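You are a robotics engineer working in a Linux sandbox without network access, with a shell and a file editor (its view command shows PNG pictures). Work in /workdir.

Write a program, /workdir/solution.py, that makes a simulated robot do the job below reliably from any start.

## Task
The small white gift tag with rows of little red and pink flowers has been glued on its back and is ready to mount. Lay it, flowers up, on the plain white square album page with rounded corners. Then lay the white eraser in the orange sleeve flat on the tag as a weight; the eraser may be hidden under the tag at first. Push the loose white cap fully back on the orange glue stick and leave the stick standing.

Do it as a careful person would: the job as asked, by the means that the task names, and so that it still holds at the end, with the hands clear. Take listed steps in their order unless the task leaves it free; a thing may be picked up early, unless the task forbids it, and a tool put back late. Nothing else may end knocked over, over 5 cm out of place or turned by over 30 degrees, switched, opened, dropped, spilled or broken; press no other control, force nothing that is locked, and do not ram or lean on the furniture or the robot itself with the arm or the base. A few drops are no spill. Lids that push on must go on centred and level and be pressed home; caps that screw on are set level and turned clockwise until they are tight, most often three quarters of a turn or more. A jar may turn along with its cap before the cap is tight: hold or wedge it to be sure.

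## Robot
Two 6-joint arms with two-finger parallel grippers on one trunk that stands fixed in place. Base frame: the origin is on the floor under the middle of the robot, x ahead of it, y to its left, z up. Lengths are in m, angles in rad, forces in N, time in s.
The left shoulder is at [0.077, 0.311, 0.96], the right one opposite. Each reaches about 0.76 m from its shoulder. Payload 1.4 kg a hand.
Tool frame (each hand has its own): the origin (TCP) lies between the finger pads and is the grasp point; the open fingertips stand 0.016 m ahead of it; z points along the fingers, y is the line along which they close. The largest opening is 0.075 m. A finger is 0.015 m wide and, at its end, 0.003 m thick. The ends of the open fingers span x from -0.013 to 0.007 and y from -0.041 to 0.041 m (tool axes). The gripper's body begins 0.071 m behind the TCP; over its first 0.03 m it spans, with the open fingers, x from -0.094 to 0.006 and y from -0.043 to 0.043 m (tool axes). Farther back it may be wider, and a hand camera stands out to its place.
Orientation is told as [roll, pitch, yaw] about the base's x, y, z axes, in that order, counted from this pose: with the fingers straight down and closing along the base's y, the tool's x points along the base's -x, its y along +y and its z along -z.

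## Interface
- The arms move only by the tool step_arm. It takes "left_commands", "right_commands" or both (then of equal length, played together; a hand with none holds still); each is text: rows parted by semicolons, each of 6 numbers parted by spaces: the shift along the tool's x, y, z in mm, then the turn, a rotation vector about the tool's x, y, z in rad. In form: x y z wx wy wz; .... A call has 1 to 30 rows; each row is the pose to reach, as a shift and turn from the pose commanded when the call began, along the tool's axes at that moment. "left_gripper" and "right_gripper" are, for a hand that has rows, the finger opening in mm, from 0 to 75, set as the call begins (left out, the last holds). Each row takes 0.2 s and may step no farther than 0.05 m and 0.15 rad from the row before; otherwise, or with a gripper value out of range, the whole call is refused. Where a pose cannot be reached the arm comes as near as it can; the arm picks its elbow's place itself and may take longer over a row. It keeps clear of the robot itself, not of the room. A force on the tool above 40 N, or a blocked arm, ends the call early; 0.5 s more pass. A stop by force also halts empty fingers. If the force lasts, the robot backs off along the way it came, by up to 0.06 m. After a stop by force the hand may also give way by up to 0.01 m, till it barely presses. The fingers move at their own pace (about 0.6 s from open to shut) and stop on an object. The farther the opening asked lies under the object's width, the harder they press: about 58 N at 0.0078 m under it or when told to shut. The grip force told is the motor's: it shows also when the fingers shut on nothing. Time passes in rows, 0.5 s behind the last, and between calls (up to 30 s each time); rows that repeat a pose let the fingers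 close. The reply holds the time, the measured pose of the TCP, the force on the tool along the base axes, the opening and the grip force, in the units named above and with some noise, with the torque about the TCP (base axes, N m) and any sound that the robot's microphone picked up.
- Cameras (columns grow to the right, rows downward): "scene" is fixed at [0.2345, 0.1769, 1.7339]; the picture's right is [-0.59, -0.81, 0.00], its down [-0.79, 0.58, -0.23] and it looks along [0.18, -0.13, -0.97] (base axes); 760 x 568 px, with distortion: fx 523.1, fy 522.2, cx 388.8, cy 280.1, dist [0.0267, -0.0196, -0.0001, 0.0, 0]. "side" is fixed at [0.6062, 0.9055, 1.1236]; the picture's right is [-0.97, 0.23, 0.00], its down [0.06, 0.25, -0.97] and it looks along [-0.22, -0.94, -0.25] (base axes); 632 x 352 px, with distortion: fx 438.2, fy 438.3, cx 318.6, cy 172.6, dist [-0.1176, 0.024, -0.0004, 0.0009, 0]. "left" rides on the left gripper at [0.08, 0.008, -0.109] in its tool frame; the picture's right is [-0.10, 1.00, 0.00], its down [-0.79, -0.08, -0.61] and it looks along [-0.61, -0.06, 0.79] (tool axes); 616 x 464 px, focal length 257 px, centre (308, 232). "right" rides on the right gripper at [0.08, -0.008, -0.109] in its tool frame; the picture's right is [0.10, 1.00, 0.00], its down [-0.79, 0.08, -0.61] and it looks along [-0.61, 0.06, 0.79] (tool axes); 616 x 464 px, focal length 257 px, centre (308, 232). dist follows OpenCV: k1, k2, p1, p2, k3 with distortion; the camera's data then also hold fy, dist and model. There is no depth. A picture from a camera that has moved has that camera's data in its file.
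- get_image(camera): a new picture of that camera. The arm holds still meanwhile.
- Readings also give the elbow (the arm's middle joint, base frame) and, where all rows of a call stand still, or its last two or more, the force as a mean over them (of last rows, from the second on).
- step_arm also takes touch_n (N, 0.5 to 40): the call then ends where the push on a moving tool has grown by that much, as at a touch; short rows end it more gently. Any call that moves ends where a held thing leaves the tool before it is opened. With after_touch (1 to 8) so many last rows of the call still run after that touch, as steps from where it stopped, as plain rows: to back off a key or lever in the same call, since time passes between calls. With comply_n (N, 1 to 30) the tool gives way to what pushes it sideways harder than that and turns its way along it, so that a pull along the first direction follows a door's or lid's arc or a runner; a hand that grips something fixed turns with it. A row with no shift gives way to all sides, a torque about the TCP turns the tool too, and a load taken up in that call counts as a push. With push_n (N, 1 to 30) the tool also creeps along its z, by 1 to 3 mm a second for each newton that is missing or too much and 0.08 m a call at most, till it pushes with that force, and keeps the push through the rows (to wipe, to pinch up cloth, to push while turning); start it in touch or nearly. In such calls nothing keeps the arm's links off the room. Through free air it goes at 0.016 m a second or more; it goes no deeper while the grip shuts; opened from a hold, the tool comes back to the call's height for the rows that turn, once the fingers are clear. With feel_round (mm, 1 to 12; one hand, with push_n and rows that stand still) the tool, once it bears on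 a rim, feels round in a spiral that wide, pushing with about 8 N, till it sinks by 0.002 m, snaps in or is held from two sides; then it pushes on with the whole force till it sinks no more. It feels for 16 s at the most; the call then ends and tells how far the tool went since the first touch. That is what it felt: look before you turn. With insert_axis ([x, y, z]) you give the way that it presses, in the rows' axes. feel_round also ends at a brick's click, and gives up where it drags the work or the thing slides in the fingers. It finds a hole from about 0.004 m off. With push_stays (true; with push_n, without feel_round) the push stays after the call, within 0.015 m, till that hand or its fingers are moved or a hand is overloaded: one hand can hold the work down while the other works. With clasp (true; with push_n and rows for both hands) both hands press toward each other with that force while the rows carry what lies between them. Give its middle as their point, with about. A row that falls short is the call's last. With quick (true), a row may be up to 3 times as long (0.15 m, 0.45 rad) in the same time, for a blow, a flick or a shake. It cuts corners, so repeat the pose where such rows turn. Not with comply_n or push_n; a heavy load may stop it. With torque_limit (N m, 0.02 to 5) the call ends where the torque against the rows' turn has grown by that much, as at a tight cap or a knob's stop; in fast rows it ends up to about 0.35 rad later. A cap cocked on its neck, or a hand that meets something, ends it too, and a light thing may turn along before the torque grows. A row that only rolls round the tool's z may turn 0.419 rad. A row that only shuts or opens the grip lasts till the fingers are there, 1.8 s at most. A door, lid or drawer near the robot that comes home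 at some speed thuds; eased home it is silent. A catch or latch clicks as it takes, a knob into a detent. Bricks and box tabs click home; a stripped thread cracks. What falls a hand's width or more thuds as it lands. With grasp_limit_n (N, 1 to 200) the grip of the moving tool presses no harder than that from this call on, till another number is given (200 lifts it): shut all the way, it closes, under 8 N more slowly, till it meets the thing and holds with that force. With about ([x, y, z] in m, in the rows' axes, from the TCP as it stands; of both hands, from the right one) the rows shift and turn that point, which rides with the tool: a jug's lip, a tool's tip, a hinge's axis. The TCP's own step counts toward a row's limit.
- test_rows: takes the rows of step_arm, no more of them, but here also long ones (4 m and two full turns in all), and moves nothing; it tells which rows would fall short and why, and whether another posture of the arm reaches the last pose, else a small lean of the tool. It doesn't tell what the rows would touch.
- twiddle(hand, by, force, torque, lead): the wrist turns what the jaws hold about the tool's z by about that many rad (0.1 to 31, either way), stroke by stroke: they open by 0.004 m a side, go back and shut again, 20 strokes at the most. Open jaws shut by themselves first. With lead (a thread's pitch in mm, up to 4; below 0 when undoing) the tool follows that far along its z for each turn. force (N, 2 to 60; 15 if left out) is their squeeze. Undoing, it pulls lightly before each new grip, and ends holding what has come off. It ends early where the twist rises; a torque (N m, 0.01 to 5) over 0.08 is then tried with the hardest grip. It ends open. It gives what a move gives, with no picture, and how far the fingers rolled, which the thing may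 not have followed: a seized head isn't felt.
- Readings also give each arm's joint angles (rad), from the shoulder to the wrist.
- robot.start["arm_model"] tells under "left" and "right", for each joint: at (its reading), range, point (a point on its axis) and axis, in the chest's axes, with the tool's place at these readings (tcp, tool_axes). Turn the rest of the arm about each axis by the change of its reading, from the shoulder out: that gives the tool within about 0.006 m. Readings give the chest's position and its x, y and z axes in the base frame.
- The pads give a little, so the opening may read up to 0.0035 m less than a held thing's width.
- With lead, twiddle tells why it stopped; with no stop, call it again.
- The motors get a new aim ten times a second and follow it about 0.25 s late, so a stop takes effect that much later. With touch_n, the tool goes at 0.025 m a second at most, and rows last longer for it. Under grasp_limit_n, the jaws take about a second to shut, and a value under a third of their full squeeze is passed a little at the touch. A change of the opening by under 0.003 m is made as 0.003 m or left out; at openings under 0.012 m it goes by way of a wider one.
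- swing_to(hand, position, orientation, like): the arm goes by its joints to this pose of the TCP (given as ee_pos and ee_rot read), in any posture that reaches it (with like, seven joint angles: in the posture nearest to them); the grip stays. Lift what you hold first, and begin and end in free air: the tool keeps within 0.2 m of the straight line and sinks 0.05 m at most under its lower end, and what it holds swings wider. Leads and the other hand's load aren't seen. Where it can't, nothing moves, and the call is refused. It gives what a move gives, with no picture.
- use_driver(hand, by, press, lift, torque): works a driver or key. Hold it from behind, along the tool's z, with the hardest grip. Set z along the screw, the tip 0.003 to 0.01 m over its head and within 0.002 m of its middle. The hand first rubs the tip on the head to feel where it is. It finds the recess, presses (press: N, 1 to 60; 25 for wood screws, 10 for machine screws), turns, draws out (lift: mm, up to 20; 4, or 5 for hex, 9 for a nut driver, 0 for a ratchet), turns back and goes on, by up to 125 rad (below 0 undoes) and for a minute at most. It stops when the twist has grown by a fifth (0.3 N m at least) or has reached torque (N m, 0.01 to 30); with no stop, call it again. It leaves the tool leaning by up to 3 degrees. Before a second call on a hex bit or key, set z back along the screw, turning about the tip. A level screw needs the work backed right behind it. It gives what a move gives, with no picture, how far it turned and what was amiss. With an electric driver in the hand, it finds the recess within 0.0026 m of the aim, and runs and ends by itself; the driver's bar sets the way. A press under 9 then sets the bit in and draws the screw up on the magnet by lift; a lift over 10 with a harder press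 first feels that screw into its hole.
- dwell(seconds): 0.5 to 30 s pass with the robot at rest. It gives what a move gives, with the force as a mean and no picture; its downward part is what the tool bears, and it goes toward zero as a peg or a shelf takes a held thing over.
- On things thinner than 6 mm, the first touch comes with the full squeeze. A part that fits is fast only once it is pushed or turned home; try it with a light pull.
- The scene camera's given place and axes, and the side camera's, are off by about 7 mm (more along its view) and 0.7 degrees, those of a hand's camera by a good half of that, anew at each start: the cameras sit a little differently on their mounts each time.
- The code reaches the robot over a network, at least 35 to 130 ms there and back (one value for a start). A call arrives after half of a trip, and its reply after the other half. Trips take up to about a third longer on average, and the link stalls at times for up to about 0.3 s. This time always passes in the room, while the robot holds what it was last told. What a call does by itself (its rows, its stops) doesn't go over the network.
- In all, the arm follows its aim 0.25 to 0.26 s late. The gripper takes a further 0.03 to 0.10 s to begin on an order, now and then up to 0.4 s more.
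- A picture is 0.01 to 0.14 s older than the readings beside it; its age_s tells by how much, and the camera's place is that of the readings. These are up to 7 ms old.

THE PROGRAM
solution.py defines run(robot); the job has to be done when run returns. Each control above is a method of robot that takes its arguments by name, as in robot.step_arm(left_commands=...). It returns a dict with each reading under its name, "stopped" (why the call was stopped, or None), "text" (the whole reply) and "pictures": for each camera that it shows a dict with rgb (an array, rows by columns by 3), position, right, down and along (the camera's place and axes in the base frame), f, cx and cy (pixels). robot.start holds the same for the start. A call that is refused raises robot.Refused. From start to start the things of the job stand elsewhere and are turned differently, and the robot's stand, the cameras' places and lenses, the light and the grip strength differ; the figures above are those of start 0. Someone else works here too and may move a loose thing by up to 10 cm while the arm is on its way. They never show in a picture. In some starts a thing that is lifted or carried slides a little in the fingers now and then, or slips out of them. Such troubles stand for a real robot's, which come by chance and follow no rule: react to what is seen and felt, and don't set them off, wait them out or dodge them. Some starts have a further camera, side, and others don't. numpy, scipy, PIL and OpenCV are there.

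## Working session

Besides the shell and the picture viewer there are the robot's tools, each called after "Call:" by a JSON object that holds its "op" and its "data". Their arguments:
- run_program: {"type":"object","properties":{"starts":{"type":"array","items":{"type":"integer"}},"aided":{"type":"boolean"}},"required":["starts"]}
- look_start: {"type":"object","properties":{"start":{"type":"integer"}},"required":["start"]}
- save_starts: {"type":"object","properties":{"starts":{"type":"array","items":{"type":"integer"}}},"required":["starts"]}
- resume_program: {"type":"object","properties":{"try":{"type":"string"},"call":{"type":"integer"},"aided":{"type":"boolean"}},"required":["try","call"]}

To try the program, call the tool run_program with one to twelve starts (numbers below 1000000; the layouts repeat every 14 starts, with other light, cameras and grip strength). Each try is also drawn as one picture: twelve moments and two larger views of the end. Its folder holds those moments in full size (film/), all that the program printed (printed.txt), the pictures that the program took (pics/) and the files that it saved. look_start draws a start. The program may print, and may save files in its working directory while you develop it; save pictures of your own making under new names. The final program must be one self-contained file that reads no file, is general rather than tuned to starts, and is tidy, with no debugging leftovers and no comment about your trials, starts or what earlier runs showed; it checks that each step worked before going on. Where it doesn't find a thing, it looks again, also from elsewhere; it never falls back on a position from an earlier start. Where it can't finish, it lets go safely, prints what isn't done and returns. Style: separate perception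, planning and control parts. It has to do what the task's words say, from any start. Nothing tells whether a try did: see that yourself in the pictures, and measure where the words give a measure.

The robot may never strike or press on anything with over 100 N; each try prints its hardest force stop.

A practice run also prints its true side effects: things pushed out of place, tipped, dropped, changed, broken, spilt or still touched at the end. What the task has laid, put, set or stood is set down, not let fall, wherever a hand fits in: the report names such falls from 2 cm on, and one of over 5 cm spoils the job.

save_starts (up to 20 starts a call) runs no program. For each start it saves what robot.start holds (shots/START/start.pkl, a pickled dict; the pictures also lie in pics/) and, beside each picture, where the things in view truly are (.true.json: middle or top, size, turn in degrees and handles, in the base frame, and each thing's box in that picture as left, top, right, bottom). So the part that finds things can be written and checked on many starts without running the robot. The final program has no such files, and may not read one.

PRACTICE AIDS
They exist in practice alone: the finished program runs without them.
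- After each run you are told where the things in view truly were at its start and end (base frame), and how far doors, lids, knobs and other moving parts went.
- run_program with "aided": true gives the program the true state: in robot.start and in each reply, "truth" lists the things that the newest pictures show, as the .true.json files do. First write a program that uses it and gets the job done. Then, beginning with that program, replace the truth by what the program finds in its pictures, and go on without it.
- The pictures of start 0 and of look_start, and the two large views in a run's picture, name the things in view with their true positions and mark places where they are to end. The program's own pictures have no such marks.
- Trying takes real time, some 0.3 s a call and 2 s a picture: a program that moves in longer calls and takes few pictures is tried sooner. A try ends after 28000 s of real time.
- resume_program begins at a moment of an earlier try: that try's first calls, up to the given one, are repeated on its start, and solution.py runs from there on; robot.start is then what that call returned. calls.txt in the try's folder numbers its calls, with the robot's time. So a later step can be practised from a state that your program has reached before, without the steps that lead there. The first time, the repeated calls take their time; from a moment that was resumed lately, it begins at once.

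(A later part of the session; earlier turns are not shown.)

```bash
cd /workdir; wc -l src/*; cat src/70_job.py
```

```text
  115 src/00_geometry.py
  228 src/10_vision.py
  148 src/20_shapes.py
  306 src/30_finding.py
  113 src/40_kinematics.py
  219 src/50_planning.py
  181 src/60_control.py
  556 src/70_job.py
 1866 total

# ======================================================================================
# The job
# ======================================================================================

class Scene:
    """Where the things were seen last, and the ways to look for them."""

    def __init__(self, robot):
        self.robot, self.places = robot, {}

    def survey(self, *kinds):
        """Notes where the scene camera shows these things."""
        picture = self.robot.get_image(camera="scene")["pictures"]["scene"]
        view = View(picture)
        keep(view, picture)  # DEV
        for kind in kinds:
            sighting = locate(view, kind)
            if sighting:
                self.places[kind] = kind.grounded(view, sighting.pose)
        return view

    def likely_places(self, arm, kind):
        """Places to look for a thing, from the likeliest to a sweep over the arm's side."""
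        if kind in self.places:
            yield self.places.pop(kind)
        if arm.load is None:
            arm.park()
        view, base = self.survey(kind), arm.kinematics.base
        if kind in self.places:
            yield self.places.pop(kind)
        yield from sorted(kind.hints(view), key=lambda hint: level_distance(hint[:3, 3], base))[:3]
        for reach, angle in product((0.40, 0.54), (0, 25, -20, 45)):
            toward_middle = heading(-np.sign(base[1]) * angle * DEG)
            yield flat_pose(base * [1, 1, 0] + reach * toward_middle + kind.height * UP)

    def note(self, arm, kind, sighting):
        """Keeps what a hand's camera has shown, and lets the arm's calibration learn from it."""
        pose = arm.calibration.level_by(arm.joints, sighting.pose, kind.height, kind.levels)
        self.places[kind] = pose
        return pose

    def look_for(self, arm, kind, place):
        """The thing's pose as the hand's camera shows it from above that place, or None."""
        for _ in range(2):
            arm.travel(self.planner(arm).looking(place))
            sighting = locate(arm.look(), kind, place)
            if not sighting:
                break
            aimed_at, place = place, self.note(arm, kind, sighting)
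            if level_distance(aimed_at[:3, 3], place[:3, 3]) < 0.06:
                return place
        return None

    def seek(self, arm, kind):
        """Looks in place after place till it has the thing's pose."""
        for place in self.likely_places(arm, kind):
            pose = self.look_for(arm, kind, place)
            if pose is not None:
                return pose
        raise Trouble(f"the {kind.name} is not to be seen")

    def recall(self, arm, kind):
        return self.places[kind] if kind in self.places else self.seek(arm, kind)

    def track(self, arm, kind, view=None, leeway=0.015):
        """Measures a thing anew from close by and makes sure that it has stayed in place."""
        expected, view = self.places.pop(kind), view or arm.look()
        sighting = relocate(view, kind, expected, leeway)
        if not sighting:
            raise Trouble(f"the {kind.name} is no longer in its place")
        pose = self.note(arm, kind, sighting)
        say("  track", kind.name, step_between(expected, pose) * np.repeat([1e3, 57.3], 3))  # DEV
        if level_distance(pose[:3, 3], expected[:3, 3]) > leeway:
            raise Trouble(f"the {kind.name} has moved")
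        return pose

    def planner(self, arm):
        """A planner that keeps clear of the stick and, with the left hand, of the cap."""
        standing = [(STICK_KIND, NECK_TOP)] + [(CAP_KIND, CAP_HEIGHT)] * (arm.side == "left")
        return Planner(arm.kinematics, [(self.places[kind][:3, 3], height)
                                        for kind, height in standing if kind in self.places])


class Step:
    """One step of the job.

    Its `attempt` looks, acts and checks, and raises Trouble in order to be tried again. `aim` tells
    the step in words, and `opening` is that of the fingers round the thing to take.
    """

    TRIES = 6
    aim, opening = "", FULL_OPENING

    def __init__(self, scene, arm):
        self.scene, self.arm = scene, arm

    def carry_out(self):
        """Tries till the step has worked, and tells whether it has."""
        reason = None
        for count in range(self.TRIES):
            try:
                if count:
                    self.back_off(start_over=count % 2 == 0)
                self.attempt()
                return True
            except Trouble as trouble:
                reason = trouble
                res("TROUBLE", reason, true_all(self.arm.robot))  # DEV
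                if isinstance(trouble, Impasse):
                    break
        with suppress(Trouble):
            self.give_up()
        print(f"Not done: {self.aim}, because {reason}.")
        return False

    def attempt(self):
        raise NotImplementedError

    def back_off(self, start_over):
        """Gets clear after a failure; to start over, it also empties the hand."""
        self.arm.lift(0.02, pace=0.005)
        if start_over:
            self.put_back()

    def give_up(self):
        self.arm.lift(0.02, pace=0.005)
        self.put_back()

    def put_back(self):
        """Sets down what the hand holds where it was taken."""
        arm = self.arm
        if arm.load is not None:
            arm.climb()
            arm.move(arm.aloft(arm.source), shifted(arm.source, 0.02 * UP))
            arm.move(arm.source, pace=0.004)
            self.release()

    def grasp(self, thing, width, force):
        """Shuts the fingers on the thing that stands between them at this pose."""
        arm = self.arm
        load, source = inverse(arm.pose) @ thing, arm.pose
        load[1, 3] = 0    # the fingers centre it
        arm.grip(0, 6, grasp_limit_n=force)
        if abs(arm.opening - width) > 6 * MM:
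            arm.grip(self.opening)
            raise Trouble("the fingers have missed")
        arm.load, arm.source = load, source

    def release(self):
        self.arm.load = None
        self.arm.grip(self.opening, 4)
        self.arm.lift(0.05, pace=0.008, hold=1)

    def check_grip(self):
        if self.arm.opening < 8 * MM:
            self.arm.load = None
            raise Trouble("the load has slipped out of the fingers")

    def look_past_load(self, shape, hull):
        """Measures how the load sits in the hand by now, and gives the view with it left out."""
        self.check_grip()
        arm, view = self.arm, self.arm.look()
        old = arm.load  # DEV
        arm.load = locate_held(view, shape, arm.pose, arm.load)
        change = step_between(old, arm.load) * np.repeat([1e3, 57.3], 3)  # DEV
        if abs(change).max() > 2.5: res("SLID", change)  # DEV
        view.hide(apply(arm.pose @ arm.load, hull), 2)
        return view


class TagStep(Step):
    aim, opening = "laying the tag on the page", TAG_OPENING

    def __init__(self, scene, arm):
        super().__init__(scene, arm)
        self.twist = 0.0    # how the tag is turned against the hand that holds it
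        self.yaw = None     # how it was turned when it was last in the hand
        self.laid = None    # its pose on the page, shifted from the page's middle

    def attempt(self):
        if self.arm.load is None:
            if self.yaw is not None and self.lies_on_page():
                return
            if self.arm.source is not None:
                self.arm.park()
            view = self.scene.survey(TAG_KIND, PAGE_KIND, STICK_KIND, CAP_KIND)
            eraser = self.bare_eraser(view)
            if eraser is None:
                self.take(TAG_KIND, (3, 8))
            else:
                self.draw_to_edge(view, eraser)
                self.take(FALLEN_TAG_KIND, (8, 18))
        self.lay()
        if not self.lies_on_page():
            raise Trouble("the tag does not lie on the page")

    def bare_eraser(self, view):
        """The eraser's pose if two cameras agree that the tag does not lie on it, or else None."""
        sighting = locate(view, ERASER_KIND)
        if not sighting or sighting.quality < 0.62:
            return None
        return self.scene.look_for(self.arm, ERASER_KIND, ERASER_KIND.grounded(view, sighting.pose))

    def draw_to_edge(self, view, eraser):
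        """A tag that lies flat on the table is drawn along till it overhangs the table's edge."""
        scene, arm = self.scene, self.arm
        others = [eraser, scene.recall(arm, PAGE_KIND)]
        edge = locate_table_edge(view, eraser)
        arm.grip(STROKE_OPENING, 1)
        for _ in range(16):
            tag = scene.seek(arm, FALLEN_TAG_KIND)
            if apply(inverse(edge), tag[:3, 3])[0] < 0.09:
                arm.travel(Planner.along_edge(edge, tag))
                tag, view = scene.track(arm, FALLEN_TAG_KIND, leeway=0.025), arm.look()
                view.hide(apply(tag, TAG.corners))
                edge = locate_table_edge(view, tag)
            berth = scene.planner(arm).tag_berth(tag, edge, others)
            ahead, aside, _ = apply(inverse(berth), tag[:3, 3])
            skew = wrapped(yaw_of(tag) - yaw_of(berth), np.pi)
            res("  stroke", round(ahead / MM), round(aside / MM), round(skew / DEG), "edge", (edge[:3, 3] / MM).round(), (tag[:2, 3] / MM).round(), true_all(arm.robot)[:30])  # DEV
            if ahead < 3 * MM and abs(aside) < 0.03 and abs(skew) < 15 * DEG:
                return
            start, end = scene.planner(arm).tag_stroke(tag, berth)
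            arm.move(shifted(start, 0.03 * UP), hold=1)
            arm.move(start, end, pace=0.006, hold=1)
            arm.lift(0.03, pace=0.006)
        raise Trouble("the fallen tag does not get to the table's edge")

    def take(self, kind, rise):
        """Slips one finger under the overhanging edge, and pinches while that finger rises by so
        many mm ahead and up."""
        scene, arm = self.scene, self.arm
        tag = scene.seek(arm, kind)
        if kind is TAG_KIND:
            scene.places[ERASER_KIND] = flat_pose([*tag[:2, 3], TABLE], yaw_of(tag) + np.pi / 2)
        arm.grip(self.opening, 1)
        arm.travel(scene.planner(arm).tag_pick(tag).tip_at(tag, -42, 18))
        tag = scene.track(arm, kind, leeway=0.025)
        pinch = scene.planner(arm).tag_pick(tag)
        arm.settle(pinch.tip_at(tag, -36, -8), (1.5 * MM, 1.2 * MM))
        tag = scene.track(arm, kind)
        arm.settle(pinch.tip_at(tag, -34, -8), (1.5 * MM, 1.0 * MM))
        arm.move(pinch.tip_at(tag, -15, -8), pace=0.004)
        arm.move(pinch.tip_at(tag, -13.5, -2.5), pace=0.003)
        arm.move(shifted(arm.pose, MM * (rise[0] * pinch.ahead + rise[1] * UP)), pace=0.003,
                 hold=2, opening=0, grasp_limit_n=35)
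        source = arm.pose
        arm.lift(25 * MM, pace=0.006, hold=1)
        if not card_shows(arm.look(), arm.pose):
            raise Trouble("the tag is not between the fingers")
        arm.load, arm.source = np.eye(4), source
        self.yaw = yaw_of(scene.places.pop(kind))
        self.twist = self.yaw - pinch.yaw

    def track_page(self, leeway):
        view = self.arm.look()
        view.hide(apply(self.arm.pose, PINCHED_TAG), 2)
        return self.scene.track(self.arm, PAGE_KIND, view, leeway)

    def lay(self):
        """Sets the tag's far edge on the page, opens and draws the finger out from under it."""
        scene, arm = self.scene, self.arm
        scene.survey(PAGE_KIND)
        page = scene.recall(arm, PAGE_KIND)
        pinch = scene.planner(arm).tag_lay(page, arm.pose)
        arm.move(shifted(pinch.laying(page, 25), -0.02 * pinch.ahead), hold=1)
        page = self.track_page(0.04)
        pinch = scene.planner(arm).tag_lay(page, arm.pose)
        arm.move(pinch.laying(page, 13), pace=0.006, hold=1)
        page = self.track_page(0.015)
        arm.settle(pinch.laying(page, 4.5), (1.5 * MM, 1.5 * MM), TIP)
        arm.load, self.yaw = None, pinch.yaw + self.twist
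        arm.grip(8 * MM, 3)
        arm.move(pinch.lowering(page, 14 * DEG, self.opening), pinch.tip_at(page, -38, 11),
                 pace=0.003, opening=self.opening)
        arm.move(pinch.tip_at(page, -46, 40))

    def lies_on_page(self):
        """Whether the tag lies on the page; it notes where."""
        scene, arm = self.scene, self.arm
        arm.grip(FULL_OPENING, 1)
        page = scene.recall(arm, PAGE_KIND)
        arm.travel(scene.planner(arm).looking(page))
        view = arm.look()
        tag = locate_flowers(view, page, self.yaw)
        if tag is not None:
            view.hide(apply(tag, TAG.corners), 1)
        page = scene.track(arm, PAGE_KIND, view, 0.12)
        tag = locate_flowers(arm.look(), page, self.yaw)
        if tag is None or level_distance(tag[:3, 3], page[:3, 3]) > 0.03:
            return False
        self.laid = shifted(tag, -page[:3, 3])
        res("tag on page", self.laid[:2, 3] / MM, round(wrapped(yaw_of(tag) - yaw_of(page), np.pi / 2) / DEG), true_offset(self.arm.robot, "floral tag", "album page"))  # DEV
        return True

    def back_off(self, start_over):
        """The tag stays in the hand, since it is hard to take again."""
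        super().back_off(start_over=False)

    def release(self):
        arm = self.arm
        arm.load = None
        arm.grip(self.opening, 3)
        arm.move(shifted(arm.pose, -0.025 * heading(bearing(arm.pose[:3, 2]))), pace=0.004)


class EraserStep(Step):
    aim, opening = "laying the eraser on the tag", FULL_OPENING

    def __init__(self, scene, arm, laid_tag):
        super().__init__(scene, arm)
        self.laid_tag = laid_tag
        self.dip = None    # of the fingers that hold the eraser

    def tag(self):
        return shifted(self.laid_tag, self.scene.recall(self.arm, PAGE_KIND)[:3, 3])

    def attempt(self):
        if self.arm.load is None:
            self.take()
        self.lay()
        self.inspect()

    def take(self):
        scene, arm = self.scene, self.arm
        arm.grip(self.opening, 1)
        tag, eraser = self.tag(), scene.seek(arm, ERASER_KIND)
        arm.move(scene.planner(arm).eraser_pick(eraser, tag).at(eraser, 0, 50), hold=1)
        eraser = scene.track(arm, ERASER_KIND)
        taking = scene.planner(arm).eraser_pick(eraser, tag)
        arm.settle(taking.at(eraser, 2, 17, TIP), (2 * MM, 3 * MM), TIP)
        eraser = scene.track(arm, ERASER_KIND)
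        arm.settle(taking.at(eraser, 2, 5.5, TIP), (1.5 * MM, 1.2 * MM), TIP)
        self.grasp(eraser, ERASER_LENGTH, 40)
        self.dip = taking.dip
        arm.lift(20 * MM, pace=0.006, hold=1)
        self.look_past_load(SLEEVE, ERASER_CORNERS)

    def lay(self):
        """Lowers the eraser in steps, and at each looks anew at it and at the page."""
        scene, arm = self.scene, self.arm
        laying = scene.planner(arm).eraser_lay(self.tag(), self.dip)

        def over_tag(up):
            yaw = bearing(laying.rotation @ arm.load[:3, 0])
            return flat_pose(self.tag()[:3, 3] + up * MM * UP, yaw) @ inverse(arm.load)

        for up, pace, leeway in ((25, 0.012, 0.025), (13, 0.005, 0.015)):
            arm.move(over_tag(up), pace=pace, hold=1)
            scene.track(arm, PAGE_KIND, self.look_past_load(SLEEVE, ERASER_CORNERS), leeway)
            res("  eraser z", (apply(arm.pose @ arm.load, 6 * MM * UP) - scene.places[PAGE_KIND][:3, 3]) / MM, true_offset(arm.robot, "eraser", "album page")[1:2])  # DEV
        arm.settle(over_tag(3), (3 * MM, 1.2 * MM), arm.load[:3, 3])
        res("  eraser release", (apply(arm.pose @ arm.load, 6 * MM * UP) - scene.places[PAGE_KIND][:3, 3]) / MM)  # DEV
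        scene.places[ERASER_KIND] = arm.pose @ arm.load
        self.release()

    def inspect(self):
        """Makes sure that the eraser lies flat in the middle of the tag."""
        view = self.arm.look()
        weight = locate_near(view, WEIGHT_KIND, self.scene.places[ERASER_KIND], 45)
        if not weight:
            raise Trouble("the eraser does not lie flat where it was laid")
        view.hide(apply(weight.pose, ERASER_CORNERS))
        self.scene.track(self.arm, PAGE_KIND, view)
        res("eraser", (weight.position - self.tag()[:3, 3]) / MM, true_offset(self.arm.robot, "eraser", "floral tag"))  # DEV
        if level_distance(weight.position, self.tag()[:3, 3]) > 0.012:
            raise Trouble("the eraser does not lie on the tag")
        if not flowers_show(view, self.tag()):
            raise Impasse("the tag no longer shows on the page")


class CapStep(Step):
    aim, opening = "pushing the cap on the glue stick", CAP_OPENING

    def __init__(self, scene, arm):
        super().__init__(scene, arm)
        self.dip = self.yaw = None    # of the fingers that hold the cap over the stick
        self.hooked = self.home = False

    @property
    def engaged(self):
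        """Whether the held cap is on the neck, so that lifting it may lift the stick."""
        return self.hooked and self.arm.load is not None

    @property
    def mouth(self):
        """The middle of the cap's opening, in the tool frame."""
        return self.arm.load[:3, 3]

    def attempt(self):
        if not self.home:
            if self.arm.load is None:
                self.take()
            if not self.engaged:
                self.hook()
            self.work_on()
            self.press_home()
        self.inspect()

    def take(self):
        scene, arm = self.scene, self.arm
        self.hooked = False
        arm.grip(self.opening, 1)
        scene.survey(STICK_KIND, CAP_KIND)
        stick, cap = scene.seek(arm, STICK_KIND), scene.seek(arm, CAP_KIND)
        taking = scene.planner(arm).cap_pick(cap, stick)
        arm.move(taking.at(cap, 0, 110), taking.at(cap, 0, 60), hold=1)
        arm.settle(taking.at(scene.track(arm, CAP_KIND), -1.5, 28), (1.2 * MM, 2 * MM))
        cap = scene.track(arm, CAP_KIND, leeway=0.005)
        self.grasp(flat_pose(cap[:3, 3], taking.yaw), 2 * CAP_RADIUS, 30)
        self.dip = taking.dip
        self.look_past_load(HELD_CAP, CAP_HULL)

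    def cap_at(self, place, ahead=0, up=0, tilt=(0, 0)):
        """The tool pose with the cap's mouth this many mm from the place, and its left edge raised
        and its near edge dipped by so many degrees."""
        mouth = place + MM * (ahead * heading(self.yaw) + up * UP)
        rotation = turn(UP * self.yaw) @ turn([tilt[0] * DEG, -tilt[1] * DEG, 0])
        return make_pose(mouth, rotation) @ inverse(self.arm.load)

    def track_neck(self, leeway):
        view = self.look_past_load(HELD_CAP, CAP_HULL)
        return apply(self.scene.track(self.arm, STICK_KIND, view, leeway), NECK_TOP * UP)

    def hook(self):
        """The cap fits too closely to be aimed on straight. Its near edge is dipped and drawn
        against the neck, which centres the stick, and then it is turned level."""
        arm, planner, dipped = self.arm, self.scene.planner(self.arm), (0, HOOK_TILT)
        stick = self.scene.recall(arm, STICK_KIND)
        if planner.capping_comfort(stick, self.dip) < 0:
            raise Trouble("the cap is not held so that it reaches the stick")
        self.yaw = planner.outward(stick)
        top = self.cap_at(apply(stick, NECK_TOP * UP), 0, 32)
        arm.move(shifted(arm.pose, max(0, top[2, 3] - arm.pose[2, 3] - 0.01) * UP), top, hold=1)
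        arm.move(self.cap_at(self.track_neck(0.025), -7, 12, dipped), pace=0.005, hold=1)
        for _ in range(5):
            neck = self.track_neck(0.015)
            goal = self.cap_at(neck, -7, 2, dipped)
            miss = (apply(goal, self.mouth) - apply(arm.pose, self.mouth)) @ turn(self.yaw * UP)
            res("  over neck", miss / MM, true_offset(arm.robot, "glue stick cap", "glue stick")[1:2])  # DEV
            if np.all(np.abs(miss) < (3 * MM, 1.2 * MM, 1.5 * MM)):
                break
            arm.settle(goal, (1.5 * MM, 1 * MM), self.mouth, 3)
        arm.move(self.cap_at(neck, 4, 1.5, dipped), pace=0.002)
        self.hooked = True
        levelling = ((4, -1.5, 15), (3, -3, 10), (1.5, -5, 5), (0, -6, 0))
        arm.move(*(self.cap_at(neck, ahead, up, (0, tilt)) for ahead, up, tilt in levelling),
                 pace=0.002)

    def seat(self):
        """How far the neck reaches into the held cap, and how far it is off the cap's middle."""
        self.check_grip()
        cap = self.arm.pose @ self.arm.load
        neck = locate_neck(self.arm.look(), cap, self.scene.places[STICK_KIND][:3, 3])
        if neck is None:
            self.hooked = False
            raise Trouble("the stick is not to be seen under the cap")
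        self.scene.places[STICK_KIND] = flat_pose([*apply(neck, -NECK_TOP * UP)[:2], TABLE])
        mouth = apply(inverse(neck), cap[:3, 3])
        res("  seat", -mouth / MM, "tilt", turn(-self.yaw * UP) @ neck[:3, 2] / DEG * [1, 1, 0], "z %.1f" % ((TABLE + NECK_TOP - cap[2, 3]) / MM), self.arm.sounds, true_cap(self.arm.robot))  # DEV
        return -mouth[2], np.hypot(*mouth[:2])

    def above_foot(self):
        """The place at the height of the cap's mouth that lies right above the stick's foot."""
        return np.r_[self.scene.places[STICK_KIND][:2, 3], apply(self.arm.pose, self.mouth)[2]]

    def push(self, force, rock=0):
        """Pushes from right above the stick's foot, while the cap rocks round by some degrees."""
        tilts = [rock * heading(angle * DEG)[:2] for angle in range(0, 361, 30)] if rock else []
        poses = [self.cap_at(self.above_foot(), tilt=tilt) for tilt in [(0, 0), *tilts, (0, 0)]]
        self.arm.press(poses, self.mouth, force)

    def work_on(self):
        """Works the cap over the neck with a light push. If it won't go, it is lifted off."""
        arm = self.arm
        arm.sounds = ""
        depth, off_centre = self.seat()
        for force, rock in ((2.5, 0), (3.5, 0), (3, 5), (4, 7), (6, 0), (4, 7)):
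            if off_centre > 2.5 * MM:
                arm.lift(4 * MM, pace=0.003)
                arm.settle(self.cap_at(self.above_foot()), (1 * MM, 2 * MM), self.mouth, 3)
            self.push(force, rock)
            depth, off_centre = self.seat()
            if depth > 5 * MM:
                return
        self.push(0)
        resting = arm.pose
        arm.lift(10 * MM, pace=0.003)
        self.hooked = self.seat()[0] > -4 * MM
        if self.hooked:
            arm.move(resting, pace=0.003)
        raise Trouble("the cap does not go over the neck")

    def press_home(self):
        """Pushes harder step by step till the cap snaps home, and eases off before it lets go."""
        for force in (5, 9, 12, 15, 18, 21):
            self.push(force)
            depth = self.seat()[0]
            if "snap" in self.arm.sounds:
                break
        self.push(force / 2)
        self.seat()
        self.push(0.5)
        if "snap" not in self.arm.sounds and depth < SEATED_DEPTH - 1 * MM:
            raise Trouble("the cap does not go home")
        self.scene.places[CAPPED_KIND] = self.scene.places.pop(STICK_KIND)
        self.home = True
        self.release()

    def inspect(self):
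        """Makes sure that the stick stands with the cap on it."""
        stick = self.scene.seek(self.arm, CAPPED_KIND)
        if not is_capped(self.arm.look(), stick):
            self.scene.places[STICK_KIND], self.home = stick, False
            raise Trouble("the cap is not on the stick")

    def back_off(self, start_over):
        if not self.engaged:
            super().back_off(start_over)

    def give_up(self):
        """A cap that is on the neck is left there."""
        if self.engaged:
            self.push(0.5)
            self.release()
        else:
            super().give_up()


def clear_away(arm):
    """Parks the arm; if it is held up on the way, it rises a little and tries once more."""
    try:
        arm.park()
    except Trouble:
        with suppress(Trouble):
            arm.lift(0.03)
            arm.park()
    if not arm.parked:
        print(f"Not done: taking the {arm.side} hand clear.")


def run(robot):
    robot = spy(robot)  # DEV
    scene, left, right = Scene(robot), Arm(robot, "left"), Arm(robot, "right")
    clear_away(right)
    tag_step = TagStep(scene, left)
    if tag_step.carry_out():
        EraserStep(scene, left, tag_step.laid).carry_out()
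    else:
        print(f"Not done: {EraserStep.aim}, because the tag is not on the page.")
    clear_away(left)
    CapStep(scene, right).carry_out()
    clear_away(right)
    scene.survey()  # DEV
    res("END", true_all(robot))  # DEV
```

```bash
cd /workdir; cat runs/064_start118/printed.txt; tail -40 runs/064_start118/calls.txt; ls runs/064_start118/pics | tail -30
```

```text
Not done: pushing the cap on the glue stick, because the glue stick is not to be seen.
267 271.4 s get_image
268 273.2 s swing_to
269 273.9 s step_arm
270 274.0 s get_image
271 275.8 s swing_to
272 276.5 s step_arm
273 276.6 s get_image
274 278.4 s swing_to
275 279.2 s step_arm
276 279.2 s get_image
277 280.7 s swing_to
278 281.5 s step_arm
279 281.6 s get_image
280 283.2 s swing_to
281 284.0 s step_arm
282 284.1 s get_image
283 285.6 s swing_to
284 286.4 s step_arm
285 286.5 s get_image
286 288.1 s swing_to
287 288.9 s step_arm
288 289.0 s get_image
289 290.9 s swing_to
290 291.6 s step_arm
291 291.7 s get_image
292 293.3 s swing_to
293 294.1 s step_arm
294 294.2 s get_image
295 295.5 s swing_to
296 296.3 s step_arm
297 296.4 s get_image
298 298.1 s swing_to
299 298.8 s step_arm
300 298.9 s get_image
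301 300.6 s swing_to
302 301.4 s step_arm
303 301.5 s get_image
304 303.4 s step_arm
305 305.1 s swing_to
306 305.9 s step_arm
289_right.json
289_right.png
293_scene.json
293_scene.png
296_right.json
296_right.png
299_scene.json
299_scene.png
302_right.json
302_right.png
305_right.json
305_right.png
308_right.json
308_right.png
311_right.json
311_right.png
314_right.json
314_right.png
318_right.json
318_right.png
321_right.json
321_right.png
324_right.json
324_right.png
327_right.json
327_right.png
330_right.json
330_right.png
333_right.json
333_right.png
```

```bash
cd /workdir; cat src/00_geometry.py src/10_vision.py src/20_shapes.py
```

```text
"""Mount the floral tag on the album page, weigh it down with the eraser and cap the glue stick.

Parts: geometry, perception (pictures to poses), planning (poses to hand poses), control (hand
poses to motion) and the job's steps. Poses are 4 x 4 matrices in the base frame; lengths are in m.
"""
from contextlib import suppress
from copy import copy
from functools import cached_property
from itertools import combinations, compress, product

import cv2
import numpy as np
from scipy import ndimage
from scipy.spatial.transform import Rotation

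# ======================================================================================
# Geometry
# ======================================================================================

MM = 0.001
DEG = np.pi / 180
UP = np.array([0.0, 0.0, 1.0])
FINGERS_DOWN = np.diag([-1.0, 1.0, -1.0])


def unit(vector):
    vector = np.asarray(vector, float)
    return vector / np.maximum(np.linalg.norm(vector, axis=-1, keepdims=True), 1e-12)


def turn(rotation_vector):
    """The rotation matrix of a rotation vector; turn_of goes the other way."""
    return cv2.Rodrigues(np.array(rotation_vector, float))[0]


def turn_of(rotation):
    return Rotation.from_matrix(rotation).as_rotvec()


def make_pose(position=(0, 0, 0), rotation=np.eye(3)):
    pose = np.eye(4)
    pose[:3, :3], pose[:3, 3] = rotation, position
    return pose


def inverse(pose):
    return make_pose(-pose[:3, :3].T @ pose[:3, 3], pose[:3, :3].T)


def apply(pose, points):
    return np.asarray(points, float) @ pose[:3, :3].T + pose[:3, 3]


def shifted(pose, shift):
    return make_pose(pose[:3, 3] + shift, pose[:3, :3])


def nudged(pose, step):
    """The pose shifted by step[:3] and turned about its own origin by step[3:]."""
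    return make_pose(pose[:3, 3] + step[:3], turn(step[3:]) @ pose[:3, :3])


def step_between(start, end):
    """The step that nudges one pose to the other."""
    return np.r_[end[:3, 3] - start[:3, 3], turn_of(end[:3, :3] @ start[:3, :3].T)]


def between(start, end, count):
    """Evenly spaced poses after the start, up to and with the end."""
    return [nudged(start, step_between(start, end) * (k + 1) / count) for k in range(count)]


def steps_needed(start, end, longest_shift, longest_turn):
    shift, rotation = np.linalg.norm(step_between(start, end).reshape(2, 3), axis=1)
    return int(max(shift / longest_shift, rotation / longest_turn)) + 1


def axes_from(z_axis, y_hint):
    z = unit(z_axis)
    y = unit(y_hint - z * np.dot(y_hint, z))
    return np.column_stack([np.cross(y, z), y, z])


def heading(angle):
    """The level unit vector at this angle from the x axis; bearing goes the other way."""
    return np.array([np.cos(angle), np.sin(angle), 0.0])


def bearing(vector):
    return np.arctan2(vector[1], vector[0])


def wrapped(angle, period=2 * np.pi):
    return (angle + period / 2) % period - period / 2


def flat_pose(position, yaw=0.0):
    return make_pose(position, turn(UP * yaw))


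def yaw_of(pose):
    return bearing(pose[:3, 0])


def level_distance(first, second):
    return np.hypot(*(np.asarray(first)[:2] - np.asarray(second)[:2]))


class Trouble(Exception):
    """A step could not be carried out as planned."""


class Impasse(Trouble):
    """A trouble that no further try would mend."""


# ======================================================================================
# Perception: cameras and outline fitting
# ======================================================================================

FAINT_EDGE, FIRM_EDGE = 2.0, 5.0    # grey levels per pixel


class View:
    """A picture together with its camera, whose tilt and height are in some doubt."""

    def __init__(self, picture, pose=None, lean_doubt=0.7 * DEG, rise_doubt=12 * MM):
        self.rgb = picture["rgb"].astype(np.float32)
        self.lean_doubt, self.rise_doubt = lean_doubt, rise_doubt
        self.pose = camera_pose(picture) if pose is None else pose
        self.focal = np.array([picture["f"], picture.get("fy", picture["f"])], float)
        self.centre = np.array([picture["cx"], picture["cy"]], float) - 0.5
        self.distortion = np.array(picture.get("dist", np.zeros(5)), float)
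        self.hidden = np.zeros(self.rgb.shape[:2], bool)
        self._tones, self._slopes = {}, {}

    @cached_property
    def smooth(self):
        return cv2.GaussianBlur(self.rgb, (0, 0), 0.6)

    @cached_property
    def patches(self):
        return Patches(self)

    def project(self, points):
        local = apply(inverse(self.pose), points)
        x, y = (local[..., i] / np.maximum(local[..., 2], 0.005) for i in (0, 1))
        k1, k2, p1, p2, k3 = self.distortion
        r2 = np.minimum(x * x + y * y, 1.5)
        radial = 1 + r2 * (k1 + r2 * (k2 + r2 * k3))
        bent = np.stack([x * radial + 2 * p1 * x * y + p2 * (r2 + 2 * x * x),
                         y * radial + p1 * (r2 + 2 * y * y) + 2 * p2 * x * y], -1)
        return bent * self.focal + self.centre

    def on_level(self, pixels, height):
        """The points at this height that the pixels show."""
        plain = (np.asarray(pixels, float).reshape(-1, 1, 2) - self.centre) / self.focal
        plain = cv2.undistortPoints(plain, np.eye(3), self.distortion)[:, 0]
        rays = np.c_[plain, np.ones(len(plain))] @ self.pose[:3, :3].T
        eye = self.pose[:3, 3]
        return eye + rays * ((height - eye[2]) / np.minimum(rays[:, 2:], -1e-3))

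    def shows(self, pixels, border=3):
        rows, columns = self.hidden.shape
        u, v = np.round(pixels[..., 0]).astype(int), np.round(pixels[..., 1]).astype(int)
        inside = (u >= border) & (u < columns - border) & (v >= border) & (v < rows - border)
        return inside & ~self.hidden[v.clip(0, rows - 1), u.clip(0, columns - 1)]

    def hide(self, points, margin=3):
        """Marks the convex hull of the points as covered by something else."""
        mask = np.zeros(self.hidden.shape, np.uint8)
        hull = cv2.convexHull(self.project(points).clip(-4000, 4000).round().astype(np.int32))
        cv2.fillConvexPoly(mask, hull, 1)
        self.hidden |= cv2.dilate(mask, np.ones((2 * margin + 1,) * 2, np.uint8)) > 0

    def tone(self, name):
        """The picture as channels in which the inside of an outline stands out."""
        if name not in self._tones:
            red, green, blue = cv2.split(self.rgb)
            grey = (red + green + blue) / 3
            self._tones[name] = {"light": lambda: grey[..., None],
                                 "dark": lambda: -grey[..., None],
                                 "red": lambda: red[..., None],
                                 "not blue": lambda: -blue[..., None],
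                                 "orange": lambda: (0.6 * red + 0.4 * green - blue)[..., None],
                                 "any": lambda: self.rgb / np.sqrt(3)}[name]()
        return self._tones[name]

    def slopes(self, name):
        """How a tone changes from column to column and from row to row."""
        if name not in self._slopes:
            blurred = ndimage.gaussian_filter(self.tone(name), (1.5, 1.5, 0))
            self._slopes[name] = np.gradient(blurred, axis=(1, 0))
        return self._slopes[name]

    def colours(self, points):
        """The colours at those of the points that the picture shows."""
        pixels = self.project(points)
        return sample(self.smooth, pixels[self.shows(pixels)])


def camera_pose(picture):
    return make_pose(picture["position"], axes_from(picture["along"], np.array(picture["down"])))


def sample(image, pixels):
    """Interpolated values of an image (rows, columns, channels) at an array of pixels."""
    where = [pixels[..., 1], pixels[..., 0]]
    return np.stack([ndimage.map_coordinates(image[..., c], where, order=1, mode="nearest")
                     for c in range(image.shape[2])], -1)


class Outline:
    """Points on a thing's visible edges, in its own frame, with the edges' directions."""

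    def __init__(self):
        self.points, self.tangents, self.outwards = (np.zeros((0, 3)) for _ in range(3))
        self.tones = np.zeros(0, "U8")

    def add(self, points, tangents, outwards, tone):
        self.points = np.vstack([self.points, points])
        self.tangents = np.vstack([self.tangents, np.broadcast_to(unit(tangents), points.shape)])
        self.outwards = np.vstack([self.outwards, np.broadcast_to(unit(outwards), points.shape)])
        self.tones = np.r_[self.tones, [tone] * len(points)]
        return self

    def line(self, start, end, outward, count, tone):
        start, end = np.array(start, float), np.array(end, float)
        shares = (np.arange(count)[:, None] + 1) / (count + 1)
        return self.add(start + shares * (end - start), end - start, outward, tone)

    def arc(self, radius, height, angles, outward, tone):
        """A part of a circle round the z axis; outward None means away from the axis."""
        spokes = np.c_[np.cos(angles), np.sin(angles), np.zeros(len(angles))]
        return self.add(radius * spokes + height * UP, np.cross(UP, spokes),
                        spokes if outward is None else outward, tone)

    def seen(self, view, pose):
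        """Places in the base frame, pixels and outward normals in the picture."""
        places = apply(pose, self.points)
        pixels = view.project(places)
        along = unit(view.project(apply(pose, self.points + 1e-4 * self.tangents)) - pixels)
        out = view.project(apply(pose, self.points + 1e-4 * self.outwards)) - pixels
        normals = along[:, ::-1] * [1, -1]
        return places, pixels, normals * np.where((normals * out).sum(1) < 0, -1, 1)[:, None]


def find_edges(view, pixels, normals, tones, reach):
    """Offset along each normal to the strongest edge within reach, and that edge's strength."""
    steps = np.arange(-reach - 2.5, reach + 2.6, 0.5)
    offsets, strengths = np.zeros(len(pixels)), np.zeros(len(pixels))
    for tone in set(tones):
        chosen = tones == tone
        normal = normals[chosen][:, None, None]
        across = np.array([-1.0, 0.0, 1.0])[None, None, :, None] * normal[..., ::-1] * [1, -1]
        grid = pixels[chosen][:, None, None] + steps[None, :, None, None] * normal + across
        profile = sample(view.tone(tone), grid).mean(2)
        slope = -2 * ndimage.gaussian_filter1d(profile, 1.4, axis=1, order=1)
        slope = np.linalg.norm(slope, axis=2) if tone == "any" else slope[..., 0]
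        peaks = (slope >= np.roll(slope, 1, 1)) & (slope >= np.roll(slope, -1, 1))
        favoured = peaks * np.sqrt(np.maximum(slope, 0)) * np.exp(-0.5 * (steps / reach) ** 2)
        best = favoured[:, 5:-5].argmax(1) + 5
        rows = np.arange(len(best))
        before, peak, after = (slope[rows, best + k] for k in (-1, 0, 1))
        vertex = (before - after) / np.minimum(before - 2 * peak + after, -1e-6)
        offsets[chosen] = steps[best] + 0.25 * vertex.clip(-1, 1)
        strengths[chosen] = peak * peaks[rows, best]
    return offsets, strengths


class Sighting:
    """A fitted pose. Support is the share of the visible outline that lies on edges, and
    quality the same with each point counted by how well it does."""

    def __init__(self, pose, support, quality, visible):
        self.pose, self.support, self.quality, self.visible = pose, support, quality, visible
        self.position = pose[:3, 3]


def fit_outline(view, shape, guess, doubt, reaches=(6, 4, 3, 2, 2, 2), prior=None, axes=np.eye(3)):
    """Moves the shape from the guess onto the picture's edges, sought within ever fewer pixels.

    doubt holds the standard deviations of the prior pose along the axes: three shifts, three turns.
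    """
    pose = guess
    prior = guess if prior is None else prior
    both = np.kron(np.eye(2), axes)
    stiffness = both @ np.diag(1 / np.square(doubt)) @ both.T
    for reach in reaches:
        outline = shape.outline(apply(inverse(pose), view.pose[:3, 3]))
        places, pixels, normals = outline.seen(view, pose)
        visible = view.shows(pixels)
        offsets, strengths = find_edges(view, pixels, normals, outline.tones, reach)
        edges = pixels + offsets[:, None] * normals
        trust = visible * np.clip(strengths / FIRM_EDGE, 0, 1) ** 2
        scatter = 0.3 if reach <= 2 else reach / 4
        for _ in range(3):
            places = apply(pose, outline.points)
            pixels = view.project(places)
            misses = ((edges - pixels) * normals).sum(1)
            pull = np.stack([((view.project(places + 1e-5 * axis) - pixels) * normals).sum(1)
                             for axis in np.eye(3)], 1) / 1e-5
            jacobian = np.c_[pull, np.cross(places - pose[:3, 3], pull)]
            weights = trust / (1 + (misses / (1.5 * scatter)) ** 2) / scatter ** 2
            hessian = jacobian.T @ (jacobian * weights[:, None]) + stiffness
            force = jacobian.T @ (weights * misses) + stiffness @ step_between(pose, prior)
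            pose = nudged(pose, np.linalg.solve(hessian, force))
    shares = (visible & (strengths > FAINT_EDGE)) / max(visible.sum(), 1)
    support, quality = shares @ (np.abs(misses) < 0.8), shares @ (1 / (1 + (misses / 0.4) ** 2))
    return Sighting(pose, support, quality, visible.mean())


def search_outline(view, shape, guess, radius, count=3):
    """The guess moved across the line of sight to the best matches within radius pixels."""
    outline = shape.outline(apply(inverse(guess), view.pose[:3, 3]))
    _, pixels, normals = outline.seen(view, guess)
    size = 2 * radius + 1
    score, seen = np.zeros((size, size), np.float32), np.zeros((size, size), np.float32)
    pad = radius + size
    shown = np.pad(~view.hidden, pad).astype(np.float32)
    for tone in set(outline.tones):
        slopes = [np.pad(slope, ((pad, pad), (pad, pad), (0, 0))) for slope in view.slopes(tone)]
        chosen = outline.tones == tone
        for (u, v), normal in zip(np.round(pixels[chosen]).astype(int) + size, normals[chosen]):
            if not (0 <= u <= shown.shape[1] - size and 0 <= v <= shown.shape[0] - size):
                continue
            window = np.s_[v:v + size, u:u + size]
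            across, down = slopes[0][window], slopes[1][window]
            rise = -(across * normal[0] + down * normal[1])
            rise = np.linalg.norm(rise, axis=2) if tone == "any" else rise[..., 0]
            total = np.sqrt((across ** 2 + down ** 2).sum(2))
            score += shown[window] * rise * np.abs(rise) / (total ** 2 + FAINT_EDGE ** 2)
            seen += shown[window]
    score /= np.maximum(seen, 0.7 * len(pixels))
    depth = apply(inverse(view.pose), guess[:3, 3])[2]
    matches = []
    for _ in range(count):
        v, u = np.unravel_index(score.argmax(), score.shape)
        slide = view.pose[:3, :2] @ (np.array([u - radius, v - radius]) / view.focal * depth)
        matches.append(shifted(guess, slide))
        cv2.circle(score, (int(u), int(v)), 6, -1.0, -1)
    return matches


# ======================================================================================
# Perception: the shapes of the things and of the fingers
# ======================================================================================

TABLE = 0.76    # height of the table top


class Card:
    """A flat sheet round its origin, given by the straight stretches of its edge."""

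    def __init__(self, stretches, tone):
        self.edge = Outline()
        self.corners = np.array([[*point, 0.0] for pair in stretches for point in pair]) * MM
        for start, end in zip(self.corners[::2], self.corners[1::2]):
            count = max(3, round(np.linalg.norm(end - start) / (3 * MM)))
            self.edge.line(start, end, np.cross(end - start, UP), count, tone)

    def outline(self, eye):
        return self.edge


def closed(corners):
    """The sides of a polygon."""
    return list(zip(corners, corners[1:] + corners[:1]))


# The tag's x axis points from its edge with the two clipped corners to its plain long edge.
FLOWERS_OFF_CENTRE = 3 * MM
TAG = Card(closed([(25, -34), (25, 34), (-14, 34), (-25, 25), (-25, -25), (-14, -34)]), "red")
PAGE = Card([((40, -33), (40, 33)), ((35, 38), (-35, 38)),
             ((-40, 33), (-40, -33)), ((-35, -38), (35, -38))], "light")
TABLE_EDGE = Card([((0, 150), (0, -150))], "any")    # its x axis points into the table


class Blocks:
    """Boxes along x, each (from, to, width, height, tone) in mm, round an axis at the given height.

    Orange ones are sleeves: they have no end faces of their own.
    """

    def __init__(self, axis_height, blocks):
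        self.axis_height, self.blocks = axis_height, blocks

    def outline(self, eye):
        outline, axes = Outline(), np.eye(3)
        faces = [(k, side * axes[k]) for k in range(3) for side in (1, -1)]
        for start, end, width, height, tone in self.blocks:
            middle = MM * np.array([(start + end) / 2, 0, self.axis_height])
            half = MM * np.array([end - start, width, height]) / 2
            facing = [normal @ (eye - middle) > half[k] and (k > 0 or tone != "orange")
                      for k, normal in faces]
            for (i, front), (j, back) in product(compress(faces, facing),
                                                 compress(faces, np.logical_not(facing))):
                if i != j and (tone == "orange" or max(front[0], back[0]) < 1):
                    centre, along = middle + (front + back) * half, np.cross(front, back) * half
                    count = max(2, round(np.linalg.norm(along) / (1.3 * MM)))
                    outline.line(centre - along, centre + along, front + back, count, tone)
        return outline


# The eraser's x axis points from its bare end to its sleeve.
SLEEVE = Blocks(6, [(-8.7, 28.5, 22, 12, "orange")])
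ERASER = Blocks(6, [*SLEEVE.blocks, (-31.2, -8.7, 21, 10.5, "light")])
# On white paper only the sleeve stands out, and it looks a little slimmer.
SLEEVE_ON_PAPER = Blocks(6, [(-8.7, 28.9, 21.5, 11.4, "orange")])
ERASER_LENGTH = 62 * MM
ERASER_CORNERS = MM * np.array(list(product((-31, 31), (-11, 11), (0, 12))))


class Turned:
    """A round thing whose origin lies on its axis, at its foot by default; measures in mm.

    A wall runs from one (radius, height) to another and has a count of points and a tone. A rim has
    a (radius, height), the side of it that shows, the way out of the thing (1 is up) and a tone.
    """

    def __init__(self, walls, rims, origin=0.0):
        self.walls, self.rims, self.origin = walls, rims, origin

    def outline(self, eye):
        outline, toward, distance = Outline(), bearing(eye), np.hypot(*eye[:2]) / MM
        for low, high, count, tone in self.walls:
            graze = np.arccos(min(low[0] / distance, 0.95))
            for spoke in (heading(toward - graze), heading(toward + graze)):
                ends = [(radius * spoke + height * UP) * MM for radius, height in (low, high)]
                outline.line(*ends, spoke, count, tone)
        for (radius, height), side, outward, tone in self.rims:
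            angles = toward + (np.pi if side == "far" else 0) + np.linspace(-1.15, 1.15, 15)
            outline.arc(radius * MM, height * MM, angles, outward * UP, tone)
        outline.points -= self.origin * UP
        return outline


CAP_RADIUS, CAP_HEIGHT, NECK_TOP = 13.15 * MM, 33.5 * MM, 75.6 * MM
SEATED_DEPTH = 11.6 * MM    # how far the neck reaches into the cap when the cap is home
CAP_HULL = np.array([CAP_RADIUS * heading(angle) + height * UP
                     for angle in np.arange(16) * np.pi / 8 for height in (0, CAP_HEIGHT)])
BODY_WALLS = [((13.7, 0), (13.7, 8), 4, "light"), ((12.5, 11), (12.5, 59), 4, "any"),
              ((12.85, 61.5), (12.85, 64), 3, "light")]
BODY_RIMS = [((13.7, 0), "near", -1, "light"), ((13, 8.9), "near", -1, "not blue"),
             ((12.8, 62.1), "near", 1, "not blue")]
# A standing cap shows against the dark table, a held one against anything.
CAP, HELD_CAP = (Turned([((13.15, 1), (12.9, 31), 15, tone)],
                        [((13.1, 0), "near", -1, tone), ((12.5, 33), "far", 1, tone)])
                 for tone in ("light", "any"))
STICK = Turned(BODY_WALLS + [((11.4, 67), (11.4, 75), 8, "any")],
               BODY_RIMS + [((11.5, 75.6), "near", -1, "light"), ((11.5, 75.6), "far", 1, "light")])
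CAPPED_STICK = Turned(BODY_WALLS + [((13.15, 65), (12.9, 95), 15, "light")],
                      BODY_RIMS + [((12.5, 97), "far", 1, "light")])
BODY_FROM_NECK = Turned(BODY_WALLS, BODY_RIMS, origin=NECK_TOP)

FINGERTIP = 15.5 * MM
# One finger's edge as the hand camera sees it: along the pad, round the tip, back along the
# outside. Tool axes, with y counted outward from the pad.
FINGER_EDGE = MM * np.array([[-36.9, 0, -27.7], [-7.2, 0, 15.0], [5.2, 0, 15.2], [5.8, 2.6, 15.6],
                             [6.0, 7.4, -11.8], [6.2, 20.8, -44.4]])
# The room that the tag takes between the shut fingers, in the tool's axes.
PINCHED_TAG = MM * np.array(list(product((-42, 42), (-2.5, 2.5), (10, 62))))


class Fingers:
    """Both fingers at an opening: their outline, and convex hulls of them and of the palm."""

    def __init__(self, opening):
        self.edge, self.hulls = Outline(), []
        for side in (1, -1):
            corners = (FINGER_EDGE + [0, opening / 2, 0]) * [1, side, 1]
            outwards = [(0, -side, 0), (0, -side, 0), (0, 0, 1), (0, side, 0), (0, side, 0)]
            for k, count in enumerate((10, 3, 2, 7, 10)):
                self.edge.line(corners[k], corners[k + 1], outwards[k], count, "dark")
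            root = MM * np.array([[6, 0, -66], [6, 29, -64], [-65, 0, -64], [-65, 18, -64]])
            root = (root + [0, opening / 2, 0]) * [1, side, 1]
            self.hulls += [corners[:5], np.vstack([corners[[0, 4, 5]], root])]
        self.hulls.append(MM * np.array([[x, y, z] for x in (7, -94) for y in (-50, 50)
                                         for z in (-62, -120)]))

    def outline(self, eye):
        return self.edge


def fit_mount(picture, told_mount, opening):
    """A hand camera's real pose in the tool frame, from how it sees the open fingers."""
    view, fingers = View(picture, told_mount), Fingers(opening)
    doubt = np.r_[[4 * MM] * 3, [0.2 * DEG] * 3]
    fits = [fit_outline(view, fingers, guess, doubt, (8, 6, 4, 3, 2, 2), np.eye(4))
            for guess in search_outline(view, fingers, np.eye(4), 22)]
    return inverse(max(fits, key=lambda fit: fit.support).pose) @ view.pose
```

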